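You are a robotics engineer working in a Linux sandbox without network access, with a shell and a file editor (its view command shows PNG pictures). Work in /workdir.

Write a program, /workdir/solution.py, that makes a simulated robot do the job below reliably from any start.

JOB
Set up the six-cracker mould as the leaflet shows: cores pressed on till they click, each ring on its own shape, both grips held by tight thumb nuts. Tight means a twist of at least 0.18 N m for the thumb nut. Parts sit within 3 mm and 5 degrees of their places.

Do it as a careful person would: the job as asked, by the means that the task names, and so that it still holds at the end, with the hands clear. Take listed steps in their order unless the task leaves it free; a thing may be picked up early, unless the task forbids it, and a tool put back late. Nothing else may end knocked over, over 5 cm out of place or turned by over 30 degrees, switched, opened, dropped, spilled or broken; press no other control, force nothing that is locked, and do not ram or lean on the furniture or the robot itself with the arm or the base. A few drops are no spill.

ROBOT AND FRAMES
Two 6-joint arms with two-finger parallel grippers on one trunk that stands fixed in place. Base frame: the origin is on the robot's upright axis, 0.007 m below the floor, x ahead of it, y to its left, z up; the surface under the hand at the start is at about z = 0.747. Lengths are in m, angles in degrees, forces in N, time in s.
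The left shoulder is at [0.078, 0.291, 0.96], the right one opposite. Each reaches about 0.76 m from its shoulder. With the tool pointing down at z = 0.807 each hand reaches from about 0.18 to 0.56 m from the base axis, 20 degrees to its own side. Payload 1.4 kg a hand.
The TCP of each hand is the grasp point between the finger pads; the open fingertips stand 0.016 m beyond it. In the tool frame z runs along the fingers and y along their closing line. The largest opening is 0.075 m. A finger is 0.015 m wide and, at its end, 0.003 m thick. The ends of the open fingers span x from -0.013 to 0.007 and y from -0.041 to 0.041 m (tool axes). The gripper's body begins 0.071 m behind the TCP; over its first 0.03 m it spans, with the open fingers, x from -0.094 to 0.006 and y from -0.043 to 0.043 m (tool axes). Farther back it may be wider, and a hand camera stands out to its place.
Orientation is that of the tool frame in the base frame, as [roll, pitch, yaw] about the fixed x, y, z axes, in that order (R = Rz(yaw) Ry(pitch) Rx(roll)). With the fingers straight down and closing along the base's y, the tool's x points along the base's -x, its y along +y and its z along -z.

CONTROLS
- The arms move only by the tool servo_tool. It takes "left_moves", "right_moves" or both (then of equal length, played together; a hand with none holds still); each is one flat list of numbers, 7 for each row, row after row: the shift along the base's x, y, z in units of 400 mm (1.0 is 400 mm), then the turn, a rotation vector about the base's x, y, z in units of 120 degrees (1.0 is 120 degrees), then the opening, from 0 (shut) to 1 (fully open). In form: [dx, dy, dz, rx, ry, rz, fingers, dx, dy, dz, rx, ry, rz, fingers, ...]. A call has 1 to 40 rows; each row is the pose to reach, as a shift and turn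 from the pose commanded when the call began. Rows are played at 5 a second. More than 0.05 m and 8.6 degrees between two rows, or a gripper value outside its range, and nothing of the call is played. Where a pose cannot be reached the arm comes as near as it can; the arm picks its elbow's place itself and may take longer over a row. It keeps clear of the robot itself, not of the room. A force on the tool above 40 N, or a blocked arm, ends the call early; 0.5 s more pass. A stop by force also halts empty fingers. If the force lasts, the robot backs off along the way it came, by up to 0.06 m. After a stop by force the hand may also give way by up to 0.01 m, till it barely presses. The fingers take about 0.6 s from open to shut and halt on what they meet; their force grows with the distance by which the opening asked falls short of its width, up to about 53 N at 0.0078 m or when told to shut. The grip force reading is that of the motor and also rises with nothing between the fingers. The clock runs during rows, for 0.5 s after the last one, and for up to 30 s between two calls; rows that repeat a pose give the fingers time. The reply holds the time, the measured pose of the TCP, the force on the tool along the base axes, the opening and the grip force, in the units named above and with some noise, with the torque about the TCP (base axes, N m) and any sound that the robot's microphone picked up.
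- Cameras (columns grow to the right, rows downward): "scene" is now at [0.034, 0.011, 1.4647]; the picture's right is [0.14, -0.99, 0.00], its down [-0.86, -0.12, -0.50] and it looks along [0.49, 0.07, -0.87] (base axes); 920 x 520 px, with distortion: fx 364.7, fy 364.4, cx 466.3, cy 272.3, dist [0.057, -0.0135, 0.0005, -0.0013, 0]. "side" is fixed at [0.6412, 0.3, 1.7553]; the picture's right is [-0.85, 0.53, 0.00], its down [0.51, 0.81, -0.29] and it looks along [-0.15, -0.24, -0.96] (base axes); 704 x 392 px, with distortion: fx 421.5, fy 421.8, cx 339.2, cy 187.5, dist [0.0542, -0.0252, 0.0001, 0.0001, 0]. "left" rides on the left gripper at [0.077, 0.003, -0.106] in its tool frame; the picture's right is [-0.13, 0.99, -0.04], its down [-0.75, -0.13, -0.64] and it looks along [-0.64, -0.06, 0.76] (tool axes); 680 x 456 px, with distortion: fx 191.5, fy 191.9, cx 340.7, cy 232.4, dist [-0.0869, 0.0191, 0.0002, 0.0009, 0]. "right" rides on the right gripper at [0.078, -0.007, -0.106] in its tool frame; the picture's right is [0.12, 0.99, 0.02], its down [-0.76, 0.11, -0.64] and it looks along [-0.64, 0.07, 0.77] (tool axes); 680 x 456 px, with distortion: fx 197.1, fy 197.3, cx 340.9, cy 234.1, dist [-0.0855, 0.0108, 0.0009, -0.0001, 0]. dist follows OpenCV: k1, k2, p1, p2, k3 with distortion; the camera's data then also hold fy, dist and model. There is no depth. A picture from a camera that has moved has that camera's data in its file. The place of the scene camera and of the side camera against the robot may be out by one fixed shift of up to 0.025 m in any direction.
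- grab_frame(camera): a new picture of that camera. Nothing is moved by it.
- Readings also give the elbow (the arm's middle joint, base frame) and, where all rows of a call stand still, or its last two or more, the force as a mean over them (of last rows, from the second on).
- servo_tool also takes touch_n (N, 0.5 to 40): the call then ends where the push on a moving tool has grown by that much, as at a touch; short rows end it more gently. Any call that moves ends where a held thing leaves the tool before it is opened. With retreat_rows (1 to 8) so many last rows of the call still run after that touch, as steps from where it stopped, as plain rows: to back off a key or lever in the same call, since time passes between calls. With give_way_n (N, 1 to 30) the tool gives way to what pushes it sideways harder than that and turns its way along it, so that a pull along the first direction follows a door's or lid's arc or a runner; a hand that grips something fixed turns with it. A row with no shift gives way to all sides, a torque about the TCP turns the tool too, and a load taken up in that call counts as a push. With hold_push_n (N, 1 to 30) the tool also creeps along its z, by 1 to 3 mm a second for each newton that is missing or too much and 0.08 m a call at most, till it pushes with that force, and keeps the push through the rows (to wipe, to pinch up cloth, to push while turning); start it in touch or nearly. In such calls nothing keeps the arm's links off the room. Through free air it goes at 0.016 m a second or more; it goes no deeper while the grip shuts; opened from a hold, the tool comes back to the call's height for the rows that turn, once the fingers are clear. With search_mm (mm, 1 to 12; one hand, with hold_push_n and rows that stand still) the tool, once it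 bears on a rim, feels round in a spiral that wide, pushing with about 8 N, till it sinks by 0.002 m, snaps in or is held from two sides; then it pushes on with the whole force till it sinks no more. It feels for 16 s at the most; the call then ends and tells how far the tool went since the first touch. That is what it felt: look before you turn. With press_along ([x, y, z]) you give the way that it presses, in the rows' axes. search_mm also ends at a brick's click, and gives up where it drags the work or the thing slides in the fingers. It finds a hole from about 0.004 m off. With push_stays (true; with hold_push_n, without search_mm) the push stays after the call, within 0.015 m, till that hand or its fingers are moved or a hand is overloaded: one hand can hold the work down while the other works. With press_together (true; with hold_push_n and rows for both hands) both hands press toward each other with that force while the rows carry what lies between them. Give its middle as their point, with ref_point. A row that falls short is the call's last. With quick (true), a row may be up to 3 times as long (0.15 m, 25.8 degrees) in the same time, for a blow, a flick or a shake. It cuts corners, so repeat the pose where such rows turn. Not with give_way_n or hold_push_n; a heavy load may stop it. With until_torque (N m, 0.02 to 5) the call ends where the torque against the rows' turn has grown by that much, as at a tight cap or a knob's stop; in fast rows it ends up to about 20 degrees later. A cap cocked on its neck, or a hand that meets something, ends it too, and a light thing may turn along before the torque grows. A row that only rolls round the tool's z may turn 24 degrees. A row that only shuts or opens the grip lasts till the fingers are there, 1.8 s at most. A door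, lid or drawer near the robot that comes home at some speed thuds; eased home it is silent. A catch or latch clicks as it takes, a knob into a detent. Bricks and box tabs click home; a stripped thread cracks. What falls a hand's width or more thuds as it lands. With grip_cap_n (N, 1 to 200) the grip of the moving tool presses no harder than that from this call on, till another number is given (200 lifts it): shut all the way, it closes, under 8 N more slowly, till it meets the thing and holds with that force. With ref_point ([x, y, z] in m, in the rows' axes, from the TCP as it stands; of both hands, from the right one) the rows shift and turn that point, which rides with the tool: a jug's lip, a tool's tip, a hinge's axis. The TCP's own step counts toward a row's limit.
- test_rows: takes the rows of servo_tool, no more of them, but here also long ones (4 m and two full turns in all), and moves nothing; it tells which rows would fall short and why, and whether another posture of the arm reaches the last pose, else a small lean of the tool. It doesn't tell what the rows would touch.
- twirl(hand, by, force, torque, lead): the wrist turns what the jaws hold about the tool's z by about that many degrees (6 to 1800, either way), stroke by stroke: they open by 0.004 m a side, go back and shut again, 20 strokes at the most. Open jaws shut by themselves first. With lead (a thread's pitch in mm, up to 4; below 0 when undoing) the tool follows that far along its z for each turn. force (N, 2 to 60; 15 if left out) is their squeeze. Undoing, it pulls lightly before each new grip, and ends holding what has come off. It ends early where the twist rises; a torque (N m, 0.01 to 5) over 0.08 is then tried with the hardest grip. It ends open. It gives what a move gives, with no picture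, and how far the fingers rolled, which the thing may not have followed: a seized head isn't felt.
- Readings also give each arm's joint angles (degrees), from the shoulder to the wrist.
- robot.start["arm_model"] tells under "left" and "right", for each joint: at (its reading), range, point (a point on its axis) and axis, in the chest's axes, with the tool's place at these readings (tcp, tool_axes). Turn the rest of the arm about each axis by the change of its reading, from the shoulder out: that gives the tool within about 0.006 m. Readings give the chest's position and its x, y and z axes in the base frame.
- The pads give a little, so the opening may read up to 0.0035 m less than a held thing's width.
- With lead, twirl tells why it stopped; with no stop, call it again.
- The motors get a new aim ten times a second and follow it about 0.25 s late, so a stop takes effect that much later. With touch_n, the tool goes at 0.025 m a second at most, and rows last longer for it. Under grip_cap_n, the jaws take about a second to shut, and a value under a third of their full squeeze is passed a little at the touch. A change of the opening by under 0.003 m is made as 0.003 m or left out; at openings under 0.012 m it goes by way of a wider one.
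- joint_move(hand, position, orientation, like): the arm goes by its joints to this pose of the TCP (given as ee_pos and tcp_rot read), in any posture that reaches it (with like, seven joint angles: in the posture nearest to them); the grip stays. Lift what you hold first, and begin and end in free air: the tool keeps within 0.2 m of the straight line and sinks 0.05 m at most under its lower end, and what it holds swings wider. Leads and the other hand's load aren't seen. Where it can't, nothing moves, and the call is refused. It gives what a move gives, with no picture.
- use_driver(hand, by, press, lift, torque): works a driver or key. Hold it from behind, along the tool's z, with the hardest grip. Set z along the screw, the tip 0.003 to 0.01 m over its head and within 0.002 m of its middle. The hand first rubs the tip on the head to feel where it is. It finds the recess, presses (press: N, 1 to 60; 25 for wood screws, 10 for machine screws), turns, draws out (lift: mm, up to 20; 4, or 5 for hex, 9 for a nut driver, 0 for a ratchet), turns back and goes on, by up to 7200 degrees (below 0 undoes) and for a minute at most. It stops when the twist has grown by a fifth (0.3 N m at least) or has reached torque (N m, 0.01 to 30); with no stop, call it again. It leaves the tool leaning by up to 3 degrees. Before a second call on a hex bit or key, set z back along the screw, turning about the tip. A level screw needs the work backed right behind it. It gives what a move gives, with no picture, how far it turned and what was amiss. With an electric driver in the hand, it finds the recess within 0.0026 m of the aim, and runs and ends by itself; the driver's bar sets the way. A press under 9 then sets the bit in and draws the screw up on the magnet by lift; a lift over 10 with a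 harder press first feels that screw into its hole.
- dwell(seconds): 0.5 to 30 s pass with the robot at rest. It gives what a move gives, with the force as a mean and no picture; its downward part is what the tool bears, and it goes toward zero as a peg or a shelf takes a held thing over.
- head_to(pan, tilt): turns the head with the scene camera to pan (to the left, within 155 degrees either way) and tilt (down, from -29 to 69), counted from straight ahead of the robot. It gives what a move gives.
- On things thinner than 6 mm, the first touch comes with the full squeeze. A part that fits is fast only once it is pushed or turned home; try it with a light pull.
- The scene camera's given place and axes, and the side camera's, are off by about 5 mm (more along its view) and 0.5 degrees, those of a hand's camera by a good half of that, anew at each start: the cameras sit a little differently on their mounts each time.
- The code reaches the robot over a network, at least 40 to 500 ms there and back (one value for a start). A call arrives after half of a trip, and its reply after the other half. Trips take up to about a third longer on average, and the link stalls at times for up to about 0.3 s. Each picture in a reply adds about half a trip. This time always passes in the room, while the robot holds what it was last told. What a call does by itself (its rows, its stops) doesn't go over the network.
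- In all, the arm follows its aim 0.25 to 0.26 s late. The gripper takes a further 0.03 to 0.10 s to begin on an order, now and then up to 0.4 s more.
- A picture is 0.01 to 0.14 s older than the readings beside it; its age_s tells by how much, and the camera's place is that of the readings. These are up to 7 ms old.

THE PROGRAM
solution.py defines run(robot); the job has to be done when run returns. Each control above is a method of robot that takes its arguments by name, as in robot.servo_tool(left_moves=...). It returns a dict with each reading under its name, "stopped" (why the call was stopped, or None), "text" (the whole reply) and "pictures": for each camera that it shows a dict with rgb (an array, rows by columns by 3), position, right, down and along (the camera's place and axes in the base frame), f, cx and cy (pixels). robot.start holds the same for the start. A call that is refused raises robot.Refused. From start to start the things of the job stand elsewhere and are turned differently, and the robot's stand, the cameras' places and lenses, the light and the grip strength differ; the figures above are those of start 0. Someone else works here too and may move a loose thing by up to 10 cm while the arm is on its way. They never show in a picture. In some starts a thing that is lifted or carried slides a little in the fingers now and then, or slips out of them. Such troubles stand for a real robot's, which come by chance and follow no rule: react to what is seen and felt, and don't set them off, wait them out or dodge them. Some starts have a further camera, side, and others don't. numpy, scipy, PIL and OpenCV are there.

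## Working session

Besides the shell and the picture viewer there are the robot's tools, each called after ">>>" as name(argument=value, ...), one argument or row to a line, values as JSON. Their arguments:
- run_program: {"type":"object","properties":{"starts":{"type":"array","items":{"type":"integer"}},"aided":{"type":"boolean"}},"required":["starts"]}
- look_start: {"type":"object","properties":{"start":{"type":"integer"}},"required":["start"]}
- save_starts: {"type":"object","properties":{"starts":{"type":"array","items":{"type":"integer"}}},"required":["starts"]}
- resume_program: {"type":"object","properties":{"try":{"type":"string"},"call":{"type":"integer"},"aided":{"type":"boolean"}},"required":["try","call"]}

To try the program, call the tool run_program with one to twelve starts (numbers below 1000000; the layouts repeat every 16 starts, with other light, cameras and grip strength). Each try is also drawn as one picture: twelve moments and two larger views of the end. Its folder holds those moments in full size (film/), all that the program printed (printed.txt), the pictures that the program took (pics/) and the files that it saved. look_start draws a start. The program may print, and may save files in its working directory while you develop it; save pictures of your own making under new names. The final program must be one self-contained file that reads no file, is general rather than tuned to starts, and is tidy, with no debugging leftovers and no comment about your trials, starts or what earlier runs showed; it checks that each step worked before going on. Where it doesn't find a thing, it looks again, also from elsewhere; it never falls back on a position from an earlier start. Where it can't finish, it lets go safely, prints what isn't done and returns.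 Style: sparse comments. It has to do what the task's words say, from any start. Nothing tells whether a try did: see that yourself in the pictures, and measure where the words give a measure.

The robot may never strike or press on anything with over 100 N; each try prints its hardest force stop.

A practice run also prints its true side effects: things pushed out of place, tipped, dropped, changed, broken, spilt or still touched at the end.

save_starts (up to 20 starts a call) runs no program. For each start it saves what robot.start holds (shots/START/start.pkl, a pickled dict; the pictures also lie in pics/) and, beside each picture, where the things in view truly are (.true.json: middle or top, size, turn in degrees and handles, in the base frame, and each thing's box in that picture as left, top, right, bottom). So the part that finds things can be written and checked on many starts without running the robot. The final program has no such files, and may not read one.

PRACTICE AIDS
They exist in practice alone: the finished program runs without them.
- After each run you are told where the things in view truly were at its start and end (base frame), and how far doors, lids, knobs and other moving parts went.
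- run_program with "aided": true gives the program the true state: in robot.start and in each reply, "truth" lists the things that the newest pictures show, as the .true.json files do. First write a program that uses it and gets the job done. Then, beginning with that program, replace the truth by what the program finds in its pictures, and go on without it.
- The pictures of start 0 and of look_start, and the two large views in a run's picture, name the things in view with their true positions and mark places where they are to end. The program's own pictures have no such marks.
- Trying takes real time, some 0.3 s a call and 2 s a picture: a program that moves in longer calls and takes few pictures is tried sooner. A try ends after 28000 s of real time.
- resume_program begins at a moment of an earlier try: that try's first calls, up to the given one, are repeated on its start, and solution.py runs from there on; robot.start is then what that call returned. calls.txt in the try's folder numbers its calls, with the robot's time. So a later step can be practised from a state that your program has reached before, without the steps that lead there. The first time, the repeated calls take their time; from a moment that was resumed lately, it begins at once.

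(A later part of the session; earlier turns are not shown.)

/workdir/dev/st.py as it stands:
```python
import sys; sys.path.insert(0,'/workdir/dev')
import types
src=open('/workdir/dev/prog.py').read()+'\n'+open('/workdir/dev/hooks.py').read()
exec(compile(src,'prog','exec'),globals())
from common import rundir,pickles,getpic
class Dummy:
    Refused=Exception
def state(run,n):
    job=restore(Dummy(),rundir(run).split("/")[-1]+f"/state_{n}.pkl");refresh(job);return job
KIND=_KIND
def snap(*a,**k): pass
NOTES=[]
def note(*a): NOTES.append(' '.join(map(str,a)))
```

```bash
cd /workdir && cat dev/n2.py
```

```text
# logic simulator: n2.py bench:seed ...  (v = verbose)
from st import *
import st,pickle,time,io
def foot(X): return cv2.convexHull((X[:,:2]*1000).astype(np.float32))[:,0]/1000
def overlap(A,B):
    best=None
    for P in (A,B):
        e=np.roll(P,-1,0)-P;n=np.c_[e[:,1],-e[:,0]];n/=norm(n,axis=1,keepdims=True)+1e-12;n=np.vstack([n,-n])
        d=(A@n.T).max(0)-(B@n.T).min(0);i=d.argmin()
        if d[i]<=0: return None
        if best is None or d[i]<best[0]: best=(d[i],n[i])
    return best
class Sim(Job):
    skip=0
    def __init__(s,n,seed):
        D=pickle.load(open(f'/workdir/dev/ds/bench_{n}.pkl','rb'));s.rng=r=np.random.default_rng(seed*100+n)
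        Job.__init__(s,type('R',(),dict(start=D['start'],n=0,Refused=KeyError))());B=s.bench=Bench(D['plate'],D['k'])
        B.board,B.board_half,B.corner,B.clutter=D['board'],np.minimum(D['half'],[1,.325]),D['corner'],D['clutter'].astype(float).round(4);B.parts=[Part(k,B.k,T) for k,T in D['parts']]
        s.hands=[a for a in s.arms if a.distance(B.plate[:3,3])<.8];s.origin=B.plate;s.log=[];s.when=r.integers(0,14) if seed else -1
        if seed:
            for a in s.arms:
                a.errors[3:6]=rad(r.normal(0,2.6,3));a.errors[24:27]=(forward(a.side,a.q)-a.true_pose(a.q))[:3,3]
            for p in B.parts:
                if p.kind=='core':
                    R=rot_z(r.uniform(0,6.3))@rot_y(np.pi/2) if r.random()<.72 else rot_x(np.pi*(r.random()<.1))
                    s.shift(p,0.008,R)
    def shift(s,p,d,R):
        B,old=s.bench,p.T
        for _ in range(40):
            p.T=pose(old[:3,3]+d*heading(s.rng.uniform(0,6.3)),R);ins=B.inset(p.middle);p.T[2,3]=B.level(p.middle)+(p.half_width if p.lying else p.half_height)
            if ins<-.025 or (ins<0 and B.inset(p.points).max()>0) or ins<.03 and p.kind=='grip': continue
            if not any(overlap(foot(X),foot(p.points)) for X in [o.points for o in B.loose if o is not p]+[apply(B.plate,plate_shape(B.k)[0].points)]): return
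        p.T=old
    def survey(s):
        s.robot.n+=1
        if s.robot.n==s.when:
            kind=[t for t in s.bench.seats if not t.part][0].kind;c=[p for p in s.bench.loose if p.kind==kind];p=c[s.rng.integers(len(c))]
            s.shift(p,s.rng.uniform(.03,.07),rot_z(s.rng.normal(0,.5))@p.T[:3,:3]);p.verified=False
    def sweep(s): pass
    def recover(s):
        for a in s.arms: a.held=None
    def look_at(s,*a,**k): return None
    def locate(s,p,*a): p.verified=True
    def inspect(s,p): p.inspected=p.verified=True
    def take(s,m):
        T,o=s.regrasp(m);m.arm.held,m.arm.hold=m.part,inv(T)@m.part.T;m.part.verified=True
        room=Room(s.bench,m.part).clearance(T,hand_points(m.arm,o))
        s.log.append(f"{m.part.kind[0].upper() if m.seat else m.part.kind[0]}{'r'*(m.part.kind=='grip')}{'e'*bool(m.by_ends)}{m.cost:.0f}"+(f'@{deg(m.lean):.0f}' if m.seat and m.lean>rad(41 if m.part.kind!='nut' else 31) else '')+'!'*bool(room<.0025))
    def set_down(s,arm,place):
        p=arm.held;p.T=shifted(place@arm.hold,s.rng.normal(0,.002,3));p.settle(s.bench.board[2,3]);arm.held=None
    def put_in(s,m):
        m.seat.part,m.part.seat,m.seat.done,m.arm.held=m.part,m.seat,m.seat.kind!='nut',None;m.part.T=s.bench.plate@m.seat.place
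    def tighten(s,seat):
        a,l,az=Planner(s.bench,s.hands,seat.part).stroke(apply(s.bench.plate,seat.place[:3,3]+seat.part.pinch-.003*UP));seat.done=True;s.log.append(f't{deg(l):.0f}/{len(az)*7-7}')
    def fetch(s,ring):
        arm=min(s.hands,key=lambda h:h.distance(ring.middle));s.log.append(f'wall{arm.distance(ring.middle)*1e3:.0f}')
        a,b,arm.hold,place=Planner(s.bench,s.hands,ring).by_wall(arm);arm.held=ring;s.set_down(arm,place)
    def slide_plate(s,d):
        B=s.bench;s.log.append(f'slide{d*1e3:.0f}');list(s.plate_holds(d));way=B.plate[:3,0];n=int(abs(d)/.002)+1;share=.16 if d<0 else .45
        for _ in range(n):
            B.move_plate(shifted(B.plate,way*d/n));B.board=shifted(B.board,way*d/n*share)
            for p in B.loose:
                if B.inset(p.middle)>0: p.T=shifted(p.T,way*d/n*share)
            todo=[(None,foot(apply(B.plate,plate_shape(B.k)[0].points))),('board',foot(B.board_corners()))];seen=[]
            while todo:
                o,A=todo.pop()
                for p in B.loose:
                    if p in seen or o=='board' and B.inset(p.middle)>0: continue
                    F=foot(p.points);hit=overlap(A,F)
                    if hit:
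                        area,I=cv2.intersectConvexConvex((A*1000).astype(np.float32),(F*1000).astype(np.float32))
                        c=I[:,0].mean(0)/1000-p.middle[:2] if I is not None else np.zeros(2);arm=c[0]*hit[1][1]-c[1]*hit[1][0];g=(p.body.radius*.55)**2
                        lam=hit[0]/(1+arm**2/g);p.T=pose(p.middle+np.r_[lam*hit[1],0],rot_z(lam*arm/g)@p.T[:3,:3]);seen.append(p);todo.append((p,foot(p.points)))
        for p in B.loose:
            if B.inset(p.middle)<0 and p.points[:,2].min()>B.table+.005: p.T=shifted(p.T,(B.table-B.board[2,3])*UP);s.log.append('OFF-'+p.kind)
    def picture(s):
        B=s.bench;h=B.relief();im=cv2.applyColorMap(np.clip((h-B.table)/.05*255,0,255).astype(np.uint8),cv2.COLORMAP_TURBO)[::-1,::-1]
        return np.ascontiguousarray(im[170:530,90:610])
st.save=lambda *a:None
def go(n,seed,v=False):
    t=time.time();s=Sim(n,seed);NOTES.clear();s.first=s.picture()
    try:
        with contextlib.redirect_stdout(io.StringIO()):
            s.plan_draw([t for t in s.bench.seats if t.kind!='nut']);s.assemble()
        r='ok'
    except Trouble as e: r='FAIL '+str(e)
    print(f'{n}:{seed}',r,f'{time.time()-t:.0f}s',sum(x.startswith('TROUBLE') for x in NOTES) or '',' '.join(x for x in s.log if not (len(x)<4 and x[0].isupper() and x[-1] in '012')),flush=True)
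    if v: print('\n'.join(x[:170] for x in NOTES[-v:]))
    return s
if __name__=='__main__':
    st.MOST_SETBACKS=3;v=[int(a[1:]) for a in sys.argv[1:] if a[0]=='v'];S=[go(*map(int,a.split(':')),v and v[0]) for a in sys.argv[1:] if ':' in a]
    if v: cv2.imwrite('/workdir/dev/t.png',np.vstack([np.hstack([s.first,s.picture()]) for s in S[:4]]))
```

```bash
cd /workdir && cat dev/src/a_geometry.py dev/src/c_parts.py
```

```text
"""Sets up the six-cracker mould: cores, rings, grips and thumb nuts, in the leaflet's order."""
import contextlib
import functools
import itertools
from collections import namedtuple

import cv2
import numpy as np
from scipy.linalg import block_diag
from scipy.ndimage import gaussian_filter1d
from scipy.optimize import least_squares
from scipy.spatial import ConvexHull
from scipy.spatial.transform import Rotation

rad, deg, norm = np.radians, np.degrees, np.linalg.norm
UP = np.array([0.0, 0.0, 1.0])


class Trouble(Exception):
    """A step did not work; it may be tried again."""


# ---------------------------------------------------------------- poses

def rot_about(axis, a):
    R, i, j = np.zeros(np.shape(a) + (3, 3)), (axis + 1) % 3, (axis + 2) % 3
    c, s = np.cos(a), np.sin(a)
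    R[..., axis, axis], R[..., i, i], R[..., j, j], R[..., j, i], R[..., i, j] = 1, c, c, s, -s
    return R


rot_x, rot_y, rot_z = (functools.partial(rot_about, axis) for axis in range(3))


def rot(vector):
    return cv2.Rodrigues(np.array(vector, float))[0]


def rotvec(R):
    return Rotation.from_matrix(R).as_rotvec()


def pose(p=(0, 0, 0), R=np.eye(3)):
    T = np.zeros(np.broadcast_shapes(np.shape(p)[:-1], R.shape[:-2]) + (4, 4))
    T[..., :3, :3], T[..., :3, 3], T[..., 3, 3] = R, p, 1
    return T


def inv(T):
    return pose(-T[:3, :3].T @ T[:3, 3], T[:3, :3].T)


def apply(T, X):
    return np.asarray(X, float) @ np.swapaxes(T[..., :3, :3], -1, -2) + (T[:3, 3] if T.ndim == 2 else T[..., None, :3, 3])


def shifted(T, d):
    return pose(T[..., :3, 3] + d, T[..., :3, :3])


def wrap(a, period=2 * np.pi):
    return (a + period / 2) % period - period / 2


def heading(a):
    return rot_z(a)[..., 0]


def mesh(*axes):
    return [values.ravel() for values in np.meshgrid(*axes)]


def angle_of(v):
    return np.arctan2(v[1], v[0])


def yaw_of(T):
    return angle_of(T[:, 0])


def tilt_of(T):
    return np.arccos(np.clip(T[2, 2], -1, 1))


PINCH = np.array([0.001, 0, 0.008])


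def hand_pose(point, azimuth, lean, roll=0.0):
    """The hand that pinches at a point: fingers leaning towards the azimuth, camera behind them. Takes arrays."""
    angles = np.stack(np.broadcast_arrays(azimuth, np.pi - lean, roll), -1)
    R = Rotation.from_euler("ZYZ", angles.reshape(-1, 3)).as_matrix().reshape(angles.shape + (3,))
    return pose(point - R @ PINCH, R)


def azimuth_of(T):
    return angle_of(T[:, 1]) - np.pi / 2


# ---------------------------------------------------------------- arm kinematics

JOINT_MIN = rad([-120, -45, 24, -87, -87, -117])
JOINT_MAX = rad([120, 115, 160, 87, 87, 117])
UPPER_ARM, FOREARM, WRIST = 0.264, np.array([-0.06, 0, 0.245]), 0.074
TOOL = np.array([0.044, 0, 0.1663])


TRUNK_CORNER = np.array([0.135, 0.402, 0.834])


def arm_root(side):
    return np.array([0.06, -0.3 * side, 0.96])


def chain(side, q):
    """Tool pose, and the axis and a point of each joint, for one or many postures."""
    q = np.moveaxis(q, -1, 0)
    R = rot_z(side * q[0])
    points = [arm_root(side)]
    axes = [side * UP] + [R[..., 1]] * 3
    for link, angle in (([0.02, 0, 0], q[1]), ([0, 0, UPPER_ARM], q[2]), (FOREARM, q[3])):
        points.append(points[-1] + R @ link)
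        R = R @ rot_y(angle)
    points += [points[-1] + WRIST * R[..., 2]] * 2
    axes.append(side * R[..., 0])
    R = R @ rot_x(side * q[4])
    axes.append(side * R[..., 2])
    R = R @ rot_z(side * q[5])
    return pose(points[-1] + R @ TOOL, R), axes, points


def forward(side, q):
    return chain(side, q)[0]


def jacobian(side, q, point):
    _, axes, points = chain(side, q)
    return np.hstack([np.cross(axes, point - points), axes]).T


def body_clearance(side, q, opening):
    """How much nearer the robot would let the hand, taken as a few balls, come to its trunk or its shoulder."""
    balls = np.array([(x, s * y, z, r) for s in (-1, 1) for x, y, z, r in (
        (0.084, 0.007, -0.137, 0.024), (-0.008, 0.004 + opening / 2, -0.027, 0.036), (-0.071, 0, -0.08, 0.046), (-0.011, 0.029, -0.088, 0.033))])
    X = apply(forward(side, q), balls[:, :3])
    trunk, off = np.maximum(abs(X) - TRUNK_CORNER - [0.017, 0.02, 0.037], 0), X - arm_root(side)
    shoulder = np.hypot(np.maximum(norm(off[..., :2], axis=-1) - 0.049, 0), np.maximum(off[..., 2] - 0.063, 0))
    return (np.minimum(norm(trunk, axis=-1), shoulder) - balls[:, 3]).min(-1)


def inverse(side, T):
    """Elbow-up joint angles for one or many tool poses; NaN where a pose is too far."""
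    x, y, z = np.moveaxis(T[..., :3, 3] - T[..., :3, :3] @ TOOL - arm_root(side), -1, 0)
    base = np.arctan2(y, x)
    c, s = np.cos(base)[..., None], np.sin(base)[..., None]
    ahead, across = c * T[..., 0, :3] + s * T[..., 1, :3], c * T[..., 1, :3] - s * T[..., 0, :3]
    pitch = np.arctan2(ahead[..., 2], T[..., 2, 2]) % (2 * np.pi)
    r, z = np.hypot(x, y) - 0.02 - WRIST * np.sin(pitch), z - WRIST * np.cos(pitch)
    fore = norm(FOREARM)
    c = (r * r + z * z - UPPER_ARM ** 2 - fore ** 2) / (2 * UPPER_ARM * fore)
    bend = np.arccos(np.where(abs(c) <= 1, c, np.nan))
    shoulder = np.arctan2(r, z) - np.arctan2(fore * np.sin(bend), UPPER_ARM + fore * c)
    elbow = bend + np.arctan2(-FOREARM[0], FOREARM[2])
    return np.stack([side * base, shoulder, elbow, pitch - shoulder - elbow, -side * np.arcsin(np.clip(across[..., 2], -1, 1)),
                     side * np.arctan2(across[..., 0], across[..., 1])], -1)


# ---------------------------------------------------------------- the parts, at their nominal size

PAD_PLACES = [("green", 0.040, 0.078), ("pink", 0.040, 0.0), ("yellow", 0.040, -0.078),
              ("yellow", -0.040, 0.078), ("pink", -0.040, 0.0), ("green", -0.040, -0.078)]
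SIDES = {"green": 4, "pink": 6, "yellow": 32}
PAD_WIDTH = {"green": 0.0408, "pink": 0.0429, "yellow": 0.0444}
PAD_TURN = {"green": 0.0, "pink": np.pi / 6, "yellow": 0.0}
RING_WIDTH = {"green": 0.052, "pink": 0.054, "yellow": 0.0566}
PLATE_TOP, PLATE_FOOT, PIN_TOP, STUD_TOP, STUD_Y, DOWEL_X = -0.007, -0.022, 0.012, 0.025, 0.146, 0.045
BOARD_THICKNESS, NUT_TRAVEL = 0.009, 0.005
FIRM_TWIST = 0.28  # beyond the joints' friction: well over the 0.18 N m asked for
COUNTS = {"grip": 2, "green": 2, "pink": 2, "yellow": 2, "nut": 2, "core": 6}
SYMMETRY = {"grip": 180, "green": 90, "pink": 60}


def part_shape(kind, k):
    """A loose part about its middle, as it stands in the mould. A core's hole is at its lower end."""
    if kind == "core":
        return [Prism("white", 24, k * 0.018, k * -0.013, k * 0.013, bevel=k * 0.0022)]
    if kind == "nut":
        return [Prism("yellow", 24, k * 0.026, k * -0.003, k * 0.0075, bevel=k * 0.0025)]
    if kind == "grip":
        return [Prism("brown", 4, k * 0.130, k * -0.010, k * 0.010, length=k * 0.036)]
    return [Prism(kind, SIDES[kind], k * RING_WIDTH[kind], k * -0.010, k * 0.010, k * 0.0027, turn=PAD_TURN[kind])]


def plate_shape(k):
    return [Prism("white", 4, k * 0.17, k * PLATE_FOOT, k * PLATE_TOP, length=k * 0.32)]


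def pad_tops(k):
    """The coloured tops, in the plate's frame: origin between them, x away from the robot."""
    return [Prism(c, SIDES[c], k * PAD_WIDTH[c], 0, 0, centre=(k * x, k * y), turn=PAD_TURN[c]) for c, x, y in PAD_PLACES]


def plate_fittings(k):
    """What stands on the plate: pads, pins, dowels and studs."""
    posts = [(x, y, PIN_TOP) for _, x, y in PAD_PLACES]
    posts += [(x, y, PIN_TOP if x else STUD_TOP) for x in (-DOWEL_X, 0, DOWEL_X) for y in (-STUD_Y, STUD_Y)]
    return pad_tops(k) + [Prism("white", 8, k * 0.006, 0, k * top, centre=(k * x, k * y)) for x, y, top in posts]


class Part:
    """A part to be put in. It is inspected once it is known which way up it lies, and verified once a hand has seen it."""

    def __init__(self, kind, k, T, failures=0):
        self.kind, self.shape, self.T = kind, part_shape(kind, k), T
        self.body = self.shape[0]
        self.half_height = k * 0.0075 if kind == "nut" else self.body.high
        self.half_width = self.body.offsets.min()
        self.bulk = self.body.points * [1, 1, 0] + np.sign(self.body.points) * self.half_height * UP
        self.pinch = UP * (0.0105 - self.half_height if kind == "nut" else 0.003)
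        self.azimuths = rad(np.arange(0, 360, SYMMETRY.get(kind, 15)))
        self.seat, self.inspected, self.verified, self.failures = None, kind != "core", False, failures

    @property
    def middle(self):
        return self.T[:3, 3]

    @property
    def lying(self):
        return abs(self.T[2, 2]) < 0.5

    @property
    def upright(self):
        return self.T[2, 2] >= 0.5

    @property
    def points(self):
        return apply(self.T, self.bulk)

    def width(self, by_ends=False):
        return 2 * (self.half_height if by_ends else self.half_width)

    def distance(self, point):
        point = apply(inv(self.T), point)
        return max(*(self.body.normals @ point - self.body.offsets), abs(point[2]) - self.half_height)

    def attitudes(self):
        """The ways in which it may rest, as far as is known."""
        if not self.inspected:
            return [np.eye(3)] + [rot_z(a) @ rot_y(np.pi / 2) for a in rad(np.arange(0, 180, 15))]
        if self.kind != "core":
            return [rot_z(a) for a in rad(np.arange(0, SYMMETRY.get(self.kind, 1), 5 if self.kind == "grip" else 10))]
        if self.lying:
            return [rot_z(angle_of(self.T[:, 2]) + a) @ rot_y(np.pi / 2) for a in rad(np.arange(-45, 46, 15))]
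        return [rot_x(0 if self.upright else np.pi)]

    def settle(self, level):
        """It has been left on a surface, where it rocks onto its nearest face."""
        if self.lying:
            R, height = rot_z(angle_of(self.T[:, 2])) @ rot_y(np.pi / 2), self.half_width
        else:
            R, height = rot_z(yaw_of(self.T)), self.half_height
        self.T, self.inspected = pose([*self.middle[:2], level + height], R), self.kind != "core"


class Seat:
    """Where a part goes on the plate. It meets its pin, pad or stud at entry above that, and is clear of all at clear."""

    def __init__(self, kind, k, place, entry, clear):
        self.kind, self.place, self.entry, self.clear = kind, pose(k * np.array(place)), k * entry, k * clear
        self.part, self.done = None, False
        self.small = kind in ("core", "nut")
        self.sunk = 0.55 * self.entry if self.small else 0.0026
        self.tries = np.tile([0, 0, 0, 1, -1, 0, 2, -2, 3, -3], 2 if kind == "nut" else 1) * (0.0007 if kind == "nut" else 0.0012)

    @property
    def finished(self):
        """Whether there is nothing more to do here: the part is home, or it is in and has been tried often enough."""
        return self.done or self.part is not None and self.part.failures > 3

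    def vacate(self):
        self.part.seat, self.part, self.done = None, None, False

    def hand_for(self, plate, T, hold):
        """The hand pose near T at which a part, held so, is in this seat."""
        goal = plate @ self.place
        off = inv(goal) @ T @ hold
        if tilt_of(off) > rad(14):
            raise Trouble(f"a {self.kind} has turned in the fingers")
        turn = np.cross(off[:3, 2], UP) - UP * (wrap(yaw_of(off), rad(SYMMETRY[self.kind])) if self.kind in SYMMETRY else 0)
        R = rot(goal[:3, :3] @ turn) @ T[:3, :3]
        return pose(goal[:3, 3] - R @ hold[:3, 3], R)

    def __str__(self):
        x, y = np.sign(self.place[:2, 3]).astype(int)
        return f"{['', 'far ', 'near '][x]}{['middle', 'left', 'right'][y]} {self.kind}{' ring' * (self.kind in SIDES)}"


def leaflet_steps(k):
    return [[Seat("core", k, (x, y, 0.013), 0.0098, 0.010) for _, x, y in PAD_PLACES],
            [Seat(colour, k, (x, y, 0.003), 0.007, 0.033) for colour, x, y in PAD_PLACES],
            [Seat("grip", k, (0, y, 0.003), 0.031, 0.032) for y in (STUD_Y, -STUD_Y)],
            [Seat("nut", k, (0, y, 0.0258), 0.0064, 0.007) for y in (STUD_Y, -STUD_Y)]]


def darkest_spot(view, T, spots, inner, outer):
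    """The spot at which circles of the inner radii are darkest against those of the outer ones, and by what share."""
    circle = heading(rad(np.arange(0, 360, 20)))
    hole, rim = (np.log(view.sample(view.rgb, view.project(apply(T, spots[:, None] + np.vstack([r * circle for r in radii]))))[..., 1] + 5)
                 for radii in (inner, outer))
    depth = np.minimum(rim, np.percentile(rim, 30, axis=1, keepdims=True)).mean(1) - hole.mean(1)
    return spots[depth.argmax()], 1 - np.exp(-depth.max())


def hole_darkness(view, core):
    """Which end of a core the camera sees, how squarely, and how much darker than its rim the middle of that end is."""
    eye, r = apply(inv(core.T), view.eye), core.half_width
    end = np.sign(eye[2])
    darkness = darkest_spot(view, core.T, disc(0.003, 0.0007, [end * core.half_height]), (0.1 * r, 0.22 * r), (0.65 * r,))[1]
    return end, (abs(eye[2]) - core.half_height) / norm(eye), darkness


def find_bore(view, nut, T):
    """A nut's pose, shifted across the line of sight to where its bore shows."""
    spot, darkness = darkest_spot(view, T, disc(0.006, 0.0005, [nut.half_height]), (0.001, 0.002), (0.0055,))
    spots = apply(T, disc(0.005, 0.0003) + spot)
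    light = view.sample(view.rgb, view.project(spots))[:, 1]
    dark, bright = np.percentile(light, (10, 65))
    sight = np.average(spots, 0, np.clip(0.7 - (light - dark) / (bright - dark + 1), 1e-6, 0.4)) - view.eye
    mouth = apply(T, nut.half_height * UP) - view.eye
    return shifted(T, sight * norm(mouth) / norm(sight) - mouth), darkness


def find_plate(view, z, k, slack, others=()):
    """Pose of the plate from any two of its pads, or None. slack: how wrong the camera's pose may be, about 0.1 to 1."""
    shape, spots = pad_tops(k), {}
    for colour in SIDES:
        centres, areas = view.blobs(colour, 25)
        places = view.on_level(centres, z) if len(centres) else np.zeros((0, 3))
        spots[colour] = [p for p, a in zip(places, areas) if 0.1 < a * (view.pixel_size(p) / 0.04) ** 2 < 4]
    guesses = []
    for (c1, *p1), (c2, *p2) in itertools.combinations(PAD_PLACES, 2):
        model = k * np.array([p1 + [0], p2 + [0]])
        for a, b in itertools.product(spots[c1], spots[c2]):
            stretch = norm(b - a) / norm(model[1] - model[0])
            R = rot_z(angle_of(b - a) - angle_of(model[1] - model[0]))
            if abs(stretch - 1) < 0.1 + 0.25 * slack and R[0, 0] > 0:
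                origin = (a + b) / 2 - stretch * R @ model.mean(0)
                pads = [(c, origin + stretch * k * R @ [x, y, 0]) for c, x, y in PAD_PLACES]
                support = sum(max([0] + [1 - norm(p - s) / 0.025 for s in spots[c]]) for c, p in pads)
                guesses.append((support, pose(view.eye + (origin - view.eye) / stretch, R)))
    sigma = [0.05, 0.05, 0.05, 0.08 * slack, 0.08 * slack, 0.2]
    reaches = (10, 7, 5, 3, 2) if slack > 0.5 else (5, 3, 2)
    fits = [Fit([view], shape, T, sigma, others, reaches) for support, T in sorted(guesses, key=lambda g: -g[0])[:3] if support > 2.4]
    best = max(fits, key=lambda f: f.share, default=None)
    return best if best and best.share > 0.35 else None
```

```bash
cd /workdir && cat dev/src/f_bench.py
```

```text
# ---------------------------------------------------------------- what lies where

MAP_CELL, MAP_SIZE = 0.0015, 700


class Bench:
    """The plate, the board under it and the loose parts, as last seen."""

    def __init__(self, plate, k):
        self.plate, self.k, self.parts, self.phantoms = plate, k, [], []
        self.board, self.board_half = plate @ pose(k * np.array([-0.1, 0, PLATE_FOOT])), k * np.array([0.185, 0.275])
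        self.steps, self.draw, self.search_afield = leaflet_steps(k), 0.0, False
        self.corner, self.clutter = self.board[:3, 3] - MAP_CELL * MAP_SIZE / 2, None

    @property
    def seats(self):
        return [seat for step in self.steps for seat in step]

    @property
    def loose(self):
        return [part for part in self.parts if part.seat is None]

    @property
    def table(self):
        return self.board[2, 3] - self.k * BOARD_THICKNESS

    def move_plate(self, T):
        self.plate = pose([*T[:2, 3], self.plate[2, 3]], rot_z(yaw_of(T)))
        for seat in self.seats:
            if seat.part:
                seat.part.T = self.plate @ seat.place

    def inset(self, X):
        """How far inside the board's edge these points are."""
        return (self.board_half - abs(apply(inv(self.board), X)[..., :2])).min(-1)

    def over_plate(self, X, margin=0.0):
        return (abs(apply(inv(self.plate), X)[..., :2]) < self.k * np.array([0.085, 0.16]) + margin).all(-1)

    def in_lane(self, X, part):
        """Whether this part, at these points, would be in the way when the plate is drawn up and shoves the grips ahead."""
        x, y, _ = np.moveaxis(apply(inv(self.plate), X), -1, 0)
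        margin = part.half_width + (0.005 if part.kind in SIDES else 0.02)
        return (self.draw > 0) & (abs(y) < 0.16 * self.k + margin) & (-x < 0.085 * self.k + self.draw + 0.06 + margin)

    def on_brink(self, part):
        """Whether a part lies at the board's near edge or on the strip of table before it."""
        return apply(inv(self.board), part.middle)[0] < 0.003 - self.board_half[0]

    def level(self, X):
        return np.where(self.inset(X) < 0, self.table, self.board[2, 3])

    def board_corners(self, margin=0.0):
        return apply(self.board, [(*(self.board_half + margin) * s, 0) for s in ((1, 1), (-1, 1), (-1, -1), (1, -1))])

    def solids(self, but=None):
        return [(plate_shape(self.k), self.plate)] + [(p.shape, p.T) for p in self.parts if p is not but]

    def landmarks(self):
        """What shows where the plate is: its bare pads, and the rings and grips that sit on it."""
        rings, grips = self.steps[1:3]
        shape = [pad for pad, seat in zip(pad_tops(self.k), rings) if not seat.done]
        return shape + [seat.part.body.filled(seat.place[:3, 3]) for seat in rings + grips if seat.done]

    def fit_plate(self, view, sigma, reaches, start=None):
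        others = [(p.shape, p.T) for p in self.parts if not (p.seat and p.seat.done) or p.seat.small]
        fit = Fit([view], self.landmarks(), self.plate if start is None else start, sigma, others, reaches)
        snap(view, [(self.landmarks(), fit.T)], f'plate {fit.count} {fit.found:.2f}')  # dev
        return fit

    def track_plate(self, view):
        """Finds the plate again near where it was."""
        poses = [self.plate @ pose(R=rot_z(a)) for a in rad(np.arange(-12, 13, 2))]
        start = search([view], self.landmarks(), poses, 0.04)[0][1]
        fit = self.fit_plate(view, [0.01, 0.01, 1e-5, 1e-5, 1e-5, 0.05], (3, 2, 2), start)
        if fit.merit < 0.25:
            fit = find_plate(view, self.plate[2, 3], self.k, 0.15)
        if not fit:
            raise Trouble("the plate is not to be seen")
        note('plate', mm(difference(fit.T, self.plate)), round(fit.merit, 2))  # dev
        self.move_plate(fit.T)

    def learn_colours(self, views):
        """Sets a camera's white by the grey plate, and its other colours by the things found so far."""
        def pixels(X):
            return np.vstack([v.sample(v.rgb, v.project(X))[v.sees(v.project(X))] for v in views])

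        def field(xs, ys, z):
            return pixels(apply(self.plate, self.k * np.array(list(itertools.product(xs, ys, [z])))))

        def hue(rgb):
            return np.median(chroma(rgb, palette.white), 0)

        palette = views[0].palette
        grey = field(np.linspace(-0.07, 0.07, 9), (-0.12, -0.039, 0.039, 0.12), PLATE_TOP)
        palette.white = np.median((grey + 1) / (grey.mean(1, keepdims=True) + 1), 0).astype(np.float32)
        board = hue(field(np.linspace(-0.26, -0.11, 16), np.linspace(-0.22, 0.22, 30), PLATE_FOOT))
        around = field(np.linspace(-0.35, 0.2, 40), np.linspace(-0.35, 0.35, 40), PLATE_FOOT)
        table = hue(around[chroma(around, palette.white).sum(1) < -0.35])
        palette.colours.update(board=np.array([0.85 * board, 1.15 * board]), table=np.array([0.8 * table, 1.3 * table]),
                               brown=board + [(0.28, -0.05), (0.6, 0.1)])
        for colour in ("brown", *SIDES):
            rgb = [np.zeros((0, 3))]
            for view, part in itertools.product(views, [p for p in self.parts if p.body.colour == colour]):
                X, out, _ = outline(view, part.shape, part.T, self.solids(part))
                X = X - 0.004 * out / norm(out, axis=1, keepdims=True)
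                at = view.project(apply(part.T, X if part.body.wall else np.vstack([X, X / 2])))
                rgb.append(view.sample(view.rgb, at)[view.sees(at)])
            rgb = np.vstack(rgb)
            if len(rgb) > 30:
                purity = chroma(rgb, palette.white) @ (np.mean(COLOURS[colour], 0) - np.mean(COLOURS["board"], 0))
                rgb = rgb[purity > np.percentile(purity, 30 if colour in SIDES else 10)]
                shades = [hue(third) for third in np.array_split(rgb[np.argsort(rgb.sum(1))], 3)]
                pads = [field((x - 0.012, x + 0.012), (y - 0.012, y + 0.012), 0) for c, x, y in PAD_PLACES if c == colour]
                palette.colours[colour] = np.array(shades + [hue(np.vstack(pads))] if pads else [1.2 * shades[0]] + shades)
        palette.update()
        for view in views:
            view.repaint()

    def find_board(self, view):
        """Finds where the table begins behind the plate, before it, and to both sides alike."""
        bounds = []
        for axis, signs, start, span in ((0, [1], 0.05, (-0.24, 0.24)), (0, [-1], 0.18, (-0.24, 0.24)), (1, [1, -1], 0.2, (-0.22, 0.06))):
            steps = np.arange(start, start + 0.22, 0.002)
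            grid = np.full((len(steps), 80, 3), self.k * PLATE_FOOT)
            grid[..., axis], grid[..., 1 - axis] = steps[:, None] * np.resize(signs, 80), np.linspace(*span, 80)
            at = view.project(apply(self.plate, grid))
            table = (view.sample(view.likeness("table"), at) * view.sees(at)).sum(1) / (view.sees(at).sum(1) + 1)
            bounds.append(steps[np.argmax(table > 0.5 * table.max())])
        far, near, side = bounds
        self.board, self.board_half = self.plate @ pose([(far - near) / 2, 0, self.k * PLATE_FOOT]), np.array([(far + near) / 2, side])
        self.fit_board(view, 0.03, 0.0003)

    def fit_board(self, view, size_sigma=1e-5, side_sigma=0.003):
        """Fits the board's rectangle to where it borders on the table."""
        view.maps["wood"] = 1 - view.likeness("table")
        T, half = self.board, self.board_half
        for reach in (9, 6, 3, 2):
            shape = [Prism("wood", 4, 2 * half[0], -self.k * BOARD_THICKNESS, 0, length=2 * half[1])]
            X, at, across = find_edges(view, outline(view, shape, T, self.solids()), T, reach)

            def misses(d):
                moved = apply(T @ pose([*d[:2], 0], rot_z(d[2])), X * [*(1 + d[3:] / half), 1])
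                return np.r_[((view.project(moved) - at) * across).sum(1), d[:3] / [0.03, side_sigma, 0.03], d[3:] / size_sigma]

            d = least_squares(misses, np.zeros(5), loss="soft_l1", f_scale=0.3, x_scale="jac").x
            T, half = T @ pose([*d[:2], 0], rot_z(d[2])), half + d[3:]
        self.board, self.board_half = T, half

    def resting(self, view, part, pixel, R):
        """The pose of a part that rests, turned by R, with its middle at this pixel."""
        height = part.half_height if abs(R[2, 2]) > 0.5 else part.half_width
        level = self.level(view.on_level(pixel, self.board[2, 3] + height)[0])
        return pose(view.on_level(pixel, level + height)[0], R)

    def rest_sigma(self, part, T, views):
        """How freely a part may lie: flat, unless it is astride the board's edge or a ring that has slid off that."""
        inset = self.inset(T[:3, 3])
        astride = inset < 0.018 if part.kind in SIDES else inset < 0.005 and self.inset(apply(T, part.body.points)).max() > -0.003
        return [0.01, 0.01, 0.004, 0.2, 0.2, 0.5] if astride else [0.01, 0.01, 0.0025 if len(views) > 1 else 0.0004, 0.003, 0.003, 0.5]

    def match(self, views, part, pixel, radius):
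        """The best fit of a part near this pixel of the first view."""
        others = self.solids(part)
        found = search(views, part.shape, [self.resting(views[0], part, pixel, R) for R in part.attitudes()], radius, others)
        fits = []
        for lying in (False, True):
            for score, T in [f for f in found if (abs(f[1][2, 2]) < 0.5) == lying][:1]:
                if score > 0.2:
                    reaches = (4, 3, 2) if views[0].pixel_size(T[:3, 3]) < 0.0015 else (2, 2)
                    fits.append(Fit(views, part.shape, T, self.rest_sigma(part, T, views), others, reaches))
        return max(fits, key=lambda f: f.merit, default=None)

    def align(self, view, point):
        """Shifts the parts round a point together to where this camera sees them, then fits each."""
        near = [part for part in self.loose if part.T is not None and norm(part.middle - point) < part.body.radius + 0.085]
        shifts = disc(0.012, 0.0015)
        scores = -5 * norm(shifts, axis=1)
        for part in near:
            scores += contrast(view, outline(view, part.shape, part.T, self.solids(part), 4), part.T, shifts, 2.5)[0]
        note('  align', len(near), mm(shifts[scores.argmax()]))  # dev
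        for part in near:
            part.T = shifted(part.T, shifts[scores.argmax()])
        for part in near:
            if part.inspected:
                fit = Fit([view], part.shape, part.T, [0.002, 0.002, 1e-4, 1e-3, 1e-3, 0.1], self.solids(part), (3, 2))
                part.T = fit.T if fit.merit > 0.55 else part.T

    def unhidden(self, view, shape, T):
        return len(outline(view, shape, T, self.solids())[0]) / len(outline(view, shape, T)[0])

    def detect(self, view, kind, margin):
        """Fits of this kind of part to all that the known things leave unexplained, the best first."""
        part, fits = Part(kind, self.k, None), []
        free = view.cover(self.board_corners(margin), 0) & (view.blind == 0) & (view.likeness(part.body.colour) > (0.7 if kind == "core" else 0.5))
        for shape, T in self.solids():
            free &= ~view.cover(apply(T, shape[0].points), 1)
        for _ in range(3):
            known = len(fits)
            solid = free.astype(np.uint8)
            if not part.body.wall:
                solid = cv2.morphologyEx(solid, cv2.MORPH_OPEN, np.ones((3, 3), np.uint8))
            for left, top, width, height, area in cv2.connectedComponentsWithStats(solid)[2][1:]:
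                pixel = (left + (width - 1) / 2, top + (height - 1) / 2)
                size = view.pixel_size(view.on_level(pixel, self.board[2, 3])[0])
                if area * size ** 2 < 0.2 * part.body.radius * part.half_width:
                    continue
                fit = self.match([view], part, pixel, min(abs(size * max(width, height) / 2 - part.body.radius) + 0.008, 0.07))
                apart = fit and all(norm(fit.T[:3, 3] - other.T[:3, 3]) > 1.6 * part.half_width for other in fits + self.parts)
                if apart and fit.merit > 0.3 and not self.over_plate(fit.T[:3, 3]) and self.unhidden(view, part.shape, fit.T) > 0.5:
                    fits.append(fit)
                    free &= ~view.mask(apply(fit.T, part.body.points), 1)
                else:
                    free[top:top + height, left:left + width] &= width * height > 2500
            if len(fits) == known:
                break
        return sorted(fits, key=lambda f: -f.merit)

    def missing(self, kind):
        return COUNTS[kind] - sum(part.kind == kind for part in self.parts)

    def add_missing(self, view, margin, least=0.3):
        for kind in COUNTS:
            for fit in self.detect(view, kind, margin) if self.missing(kind) else []:
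                doubts = sum(norm(fit.T[:3, 3] - place) < 0.015 for place in self.phantoms)
                if fit.merit > (0.6 if doubts else least) and self.missing(kind):
                    self.parts.append(Part(kind, self.k, fit.T, doubts))
                    self.parts[-1].merit = fit.merit  # dev

    def survey(self, view):
        """Finds the loose parts anew. What a hand has seen from near by stands unless this picture tells otherwise."""
        before = [part for part in self.loose if view.sees(view.project(part.points)).mean() > 0.5]
        self.parts = [part for part in self.parts if part not in before]
        self.add_missing(view, 0.05)
        if self.search_afield:
            self.add_missing(view, 0.16, 0.45)
        found = self.loose
        for old, new in sorted(itertools.product(before, found), key=lambda pair: norm(pair[0].middle - pair[1].middle)):
            if old in before and new in found and old.kind == new.kind and norm(old.middle - new.middle) < 0.013:
                before.remove(old)
                found.remove(new)
                self.parts[self.parts.index(new)] = old
                old.inspected &= not old.lying
                if not old.verified or not old.inspected:
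                    old.T = new.T
        for old in before:
            old.inspected = old.kind != "core"
            if self.missing(old.kind):
                self.parts.append(old)

    def map_clutter(self, view):
        """What is not bare table counts as low where it lies beside the board, and as tall where it is large and behind it."""
        X = np.dstack([np.moveaxis(np.indices((MAP_SIZE, MAP_SIZE)), 0, -1) * MAP_CELL + self.corner[:2],
                       np.full((MAP_SIZE, MAP_SIZE), self.table)])
        known = view.cover(self.board_corners(0.004), 1)
        for shape, T in self.solids():
            known |= view.mask(apply(T, shape[0].points), 3)
        taken = (view.sample(np.maximum(view.likeness("table"), known), view.project(X)) < 0.5).astype(np.uint8)
        depth = apply(inv(self.board), X)[..., 0] / self.board_half[0]
        remote = self.inset(X) < -0.035
        for part in self.loose:
            remote &= norm((X - part.middle)[..., :2], axis=-1) > part.body.radius + 0.025
        low = (cv2.morphologyEx(taken, cv2.MORPH_OPEN, np.ones((5, 5))) > 0) & (depth > -1)
        tall = (cv2.morphologyEx(taken, cv2.MORPH_OPEN, np.ones((25, 25))) > 0) & (depth > 0.7)
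        trunk = (abs(X) < TRUNK_CORNER).all(-1)
        self.clutter = self.table + np.select([tall, trunk, low, remote & (depth > -1)], [0.3, 0.09, 0.045, 0.025])

    def relief(self, but=None):
        """The height of the highest thing over each cell of the map."""
        bodies = [self.board_corners()] + [part.points for part in self.parts if part is not but]
        bodies += [apply(self.plate, prism.points) for prism in plate_shape(self.k) + plate_fittings(self.k)]
        heights = np.zeros((MAP_SIZE, MAP_SIZE))
        for X in sorted(bodies, key=lambda X: X[:, 2].max()):
            hull = cv2.convexHull(((X - self.corner)[:, 1::-1] / MAP_CELL).round().astype(np.int32))
            cv2.fillConvexPoly(heights, hull, round(X[:, 2].max(), 3))
        return np.maximum(heights, self.clutter)
```

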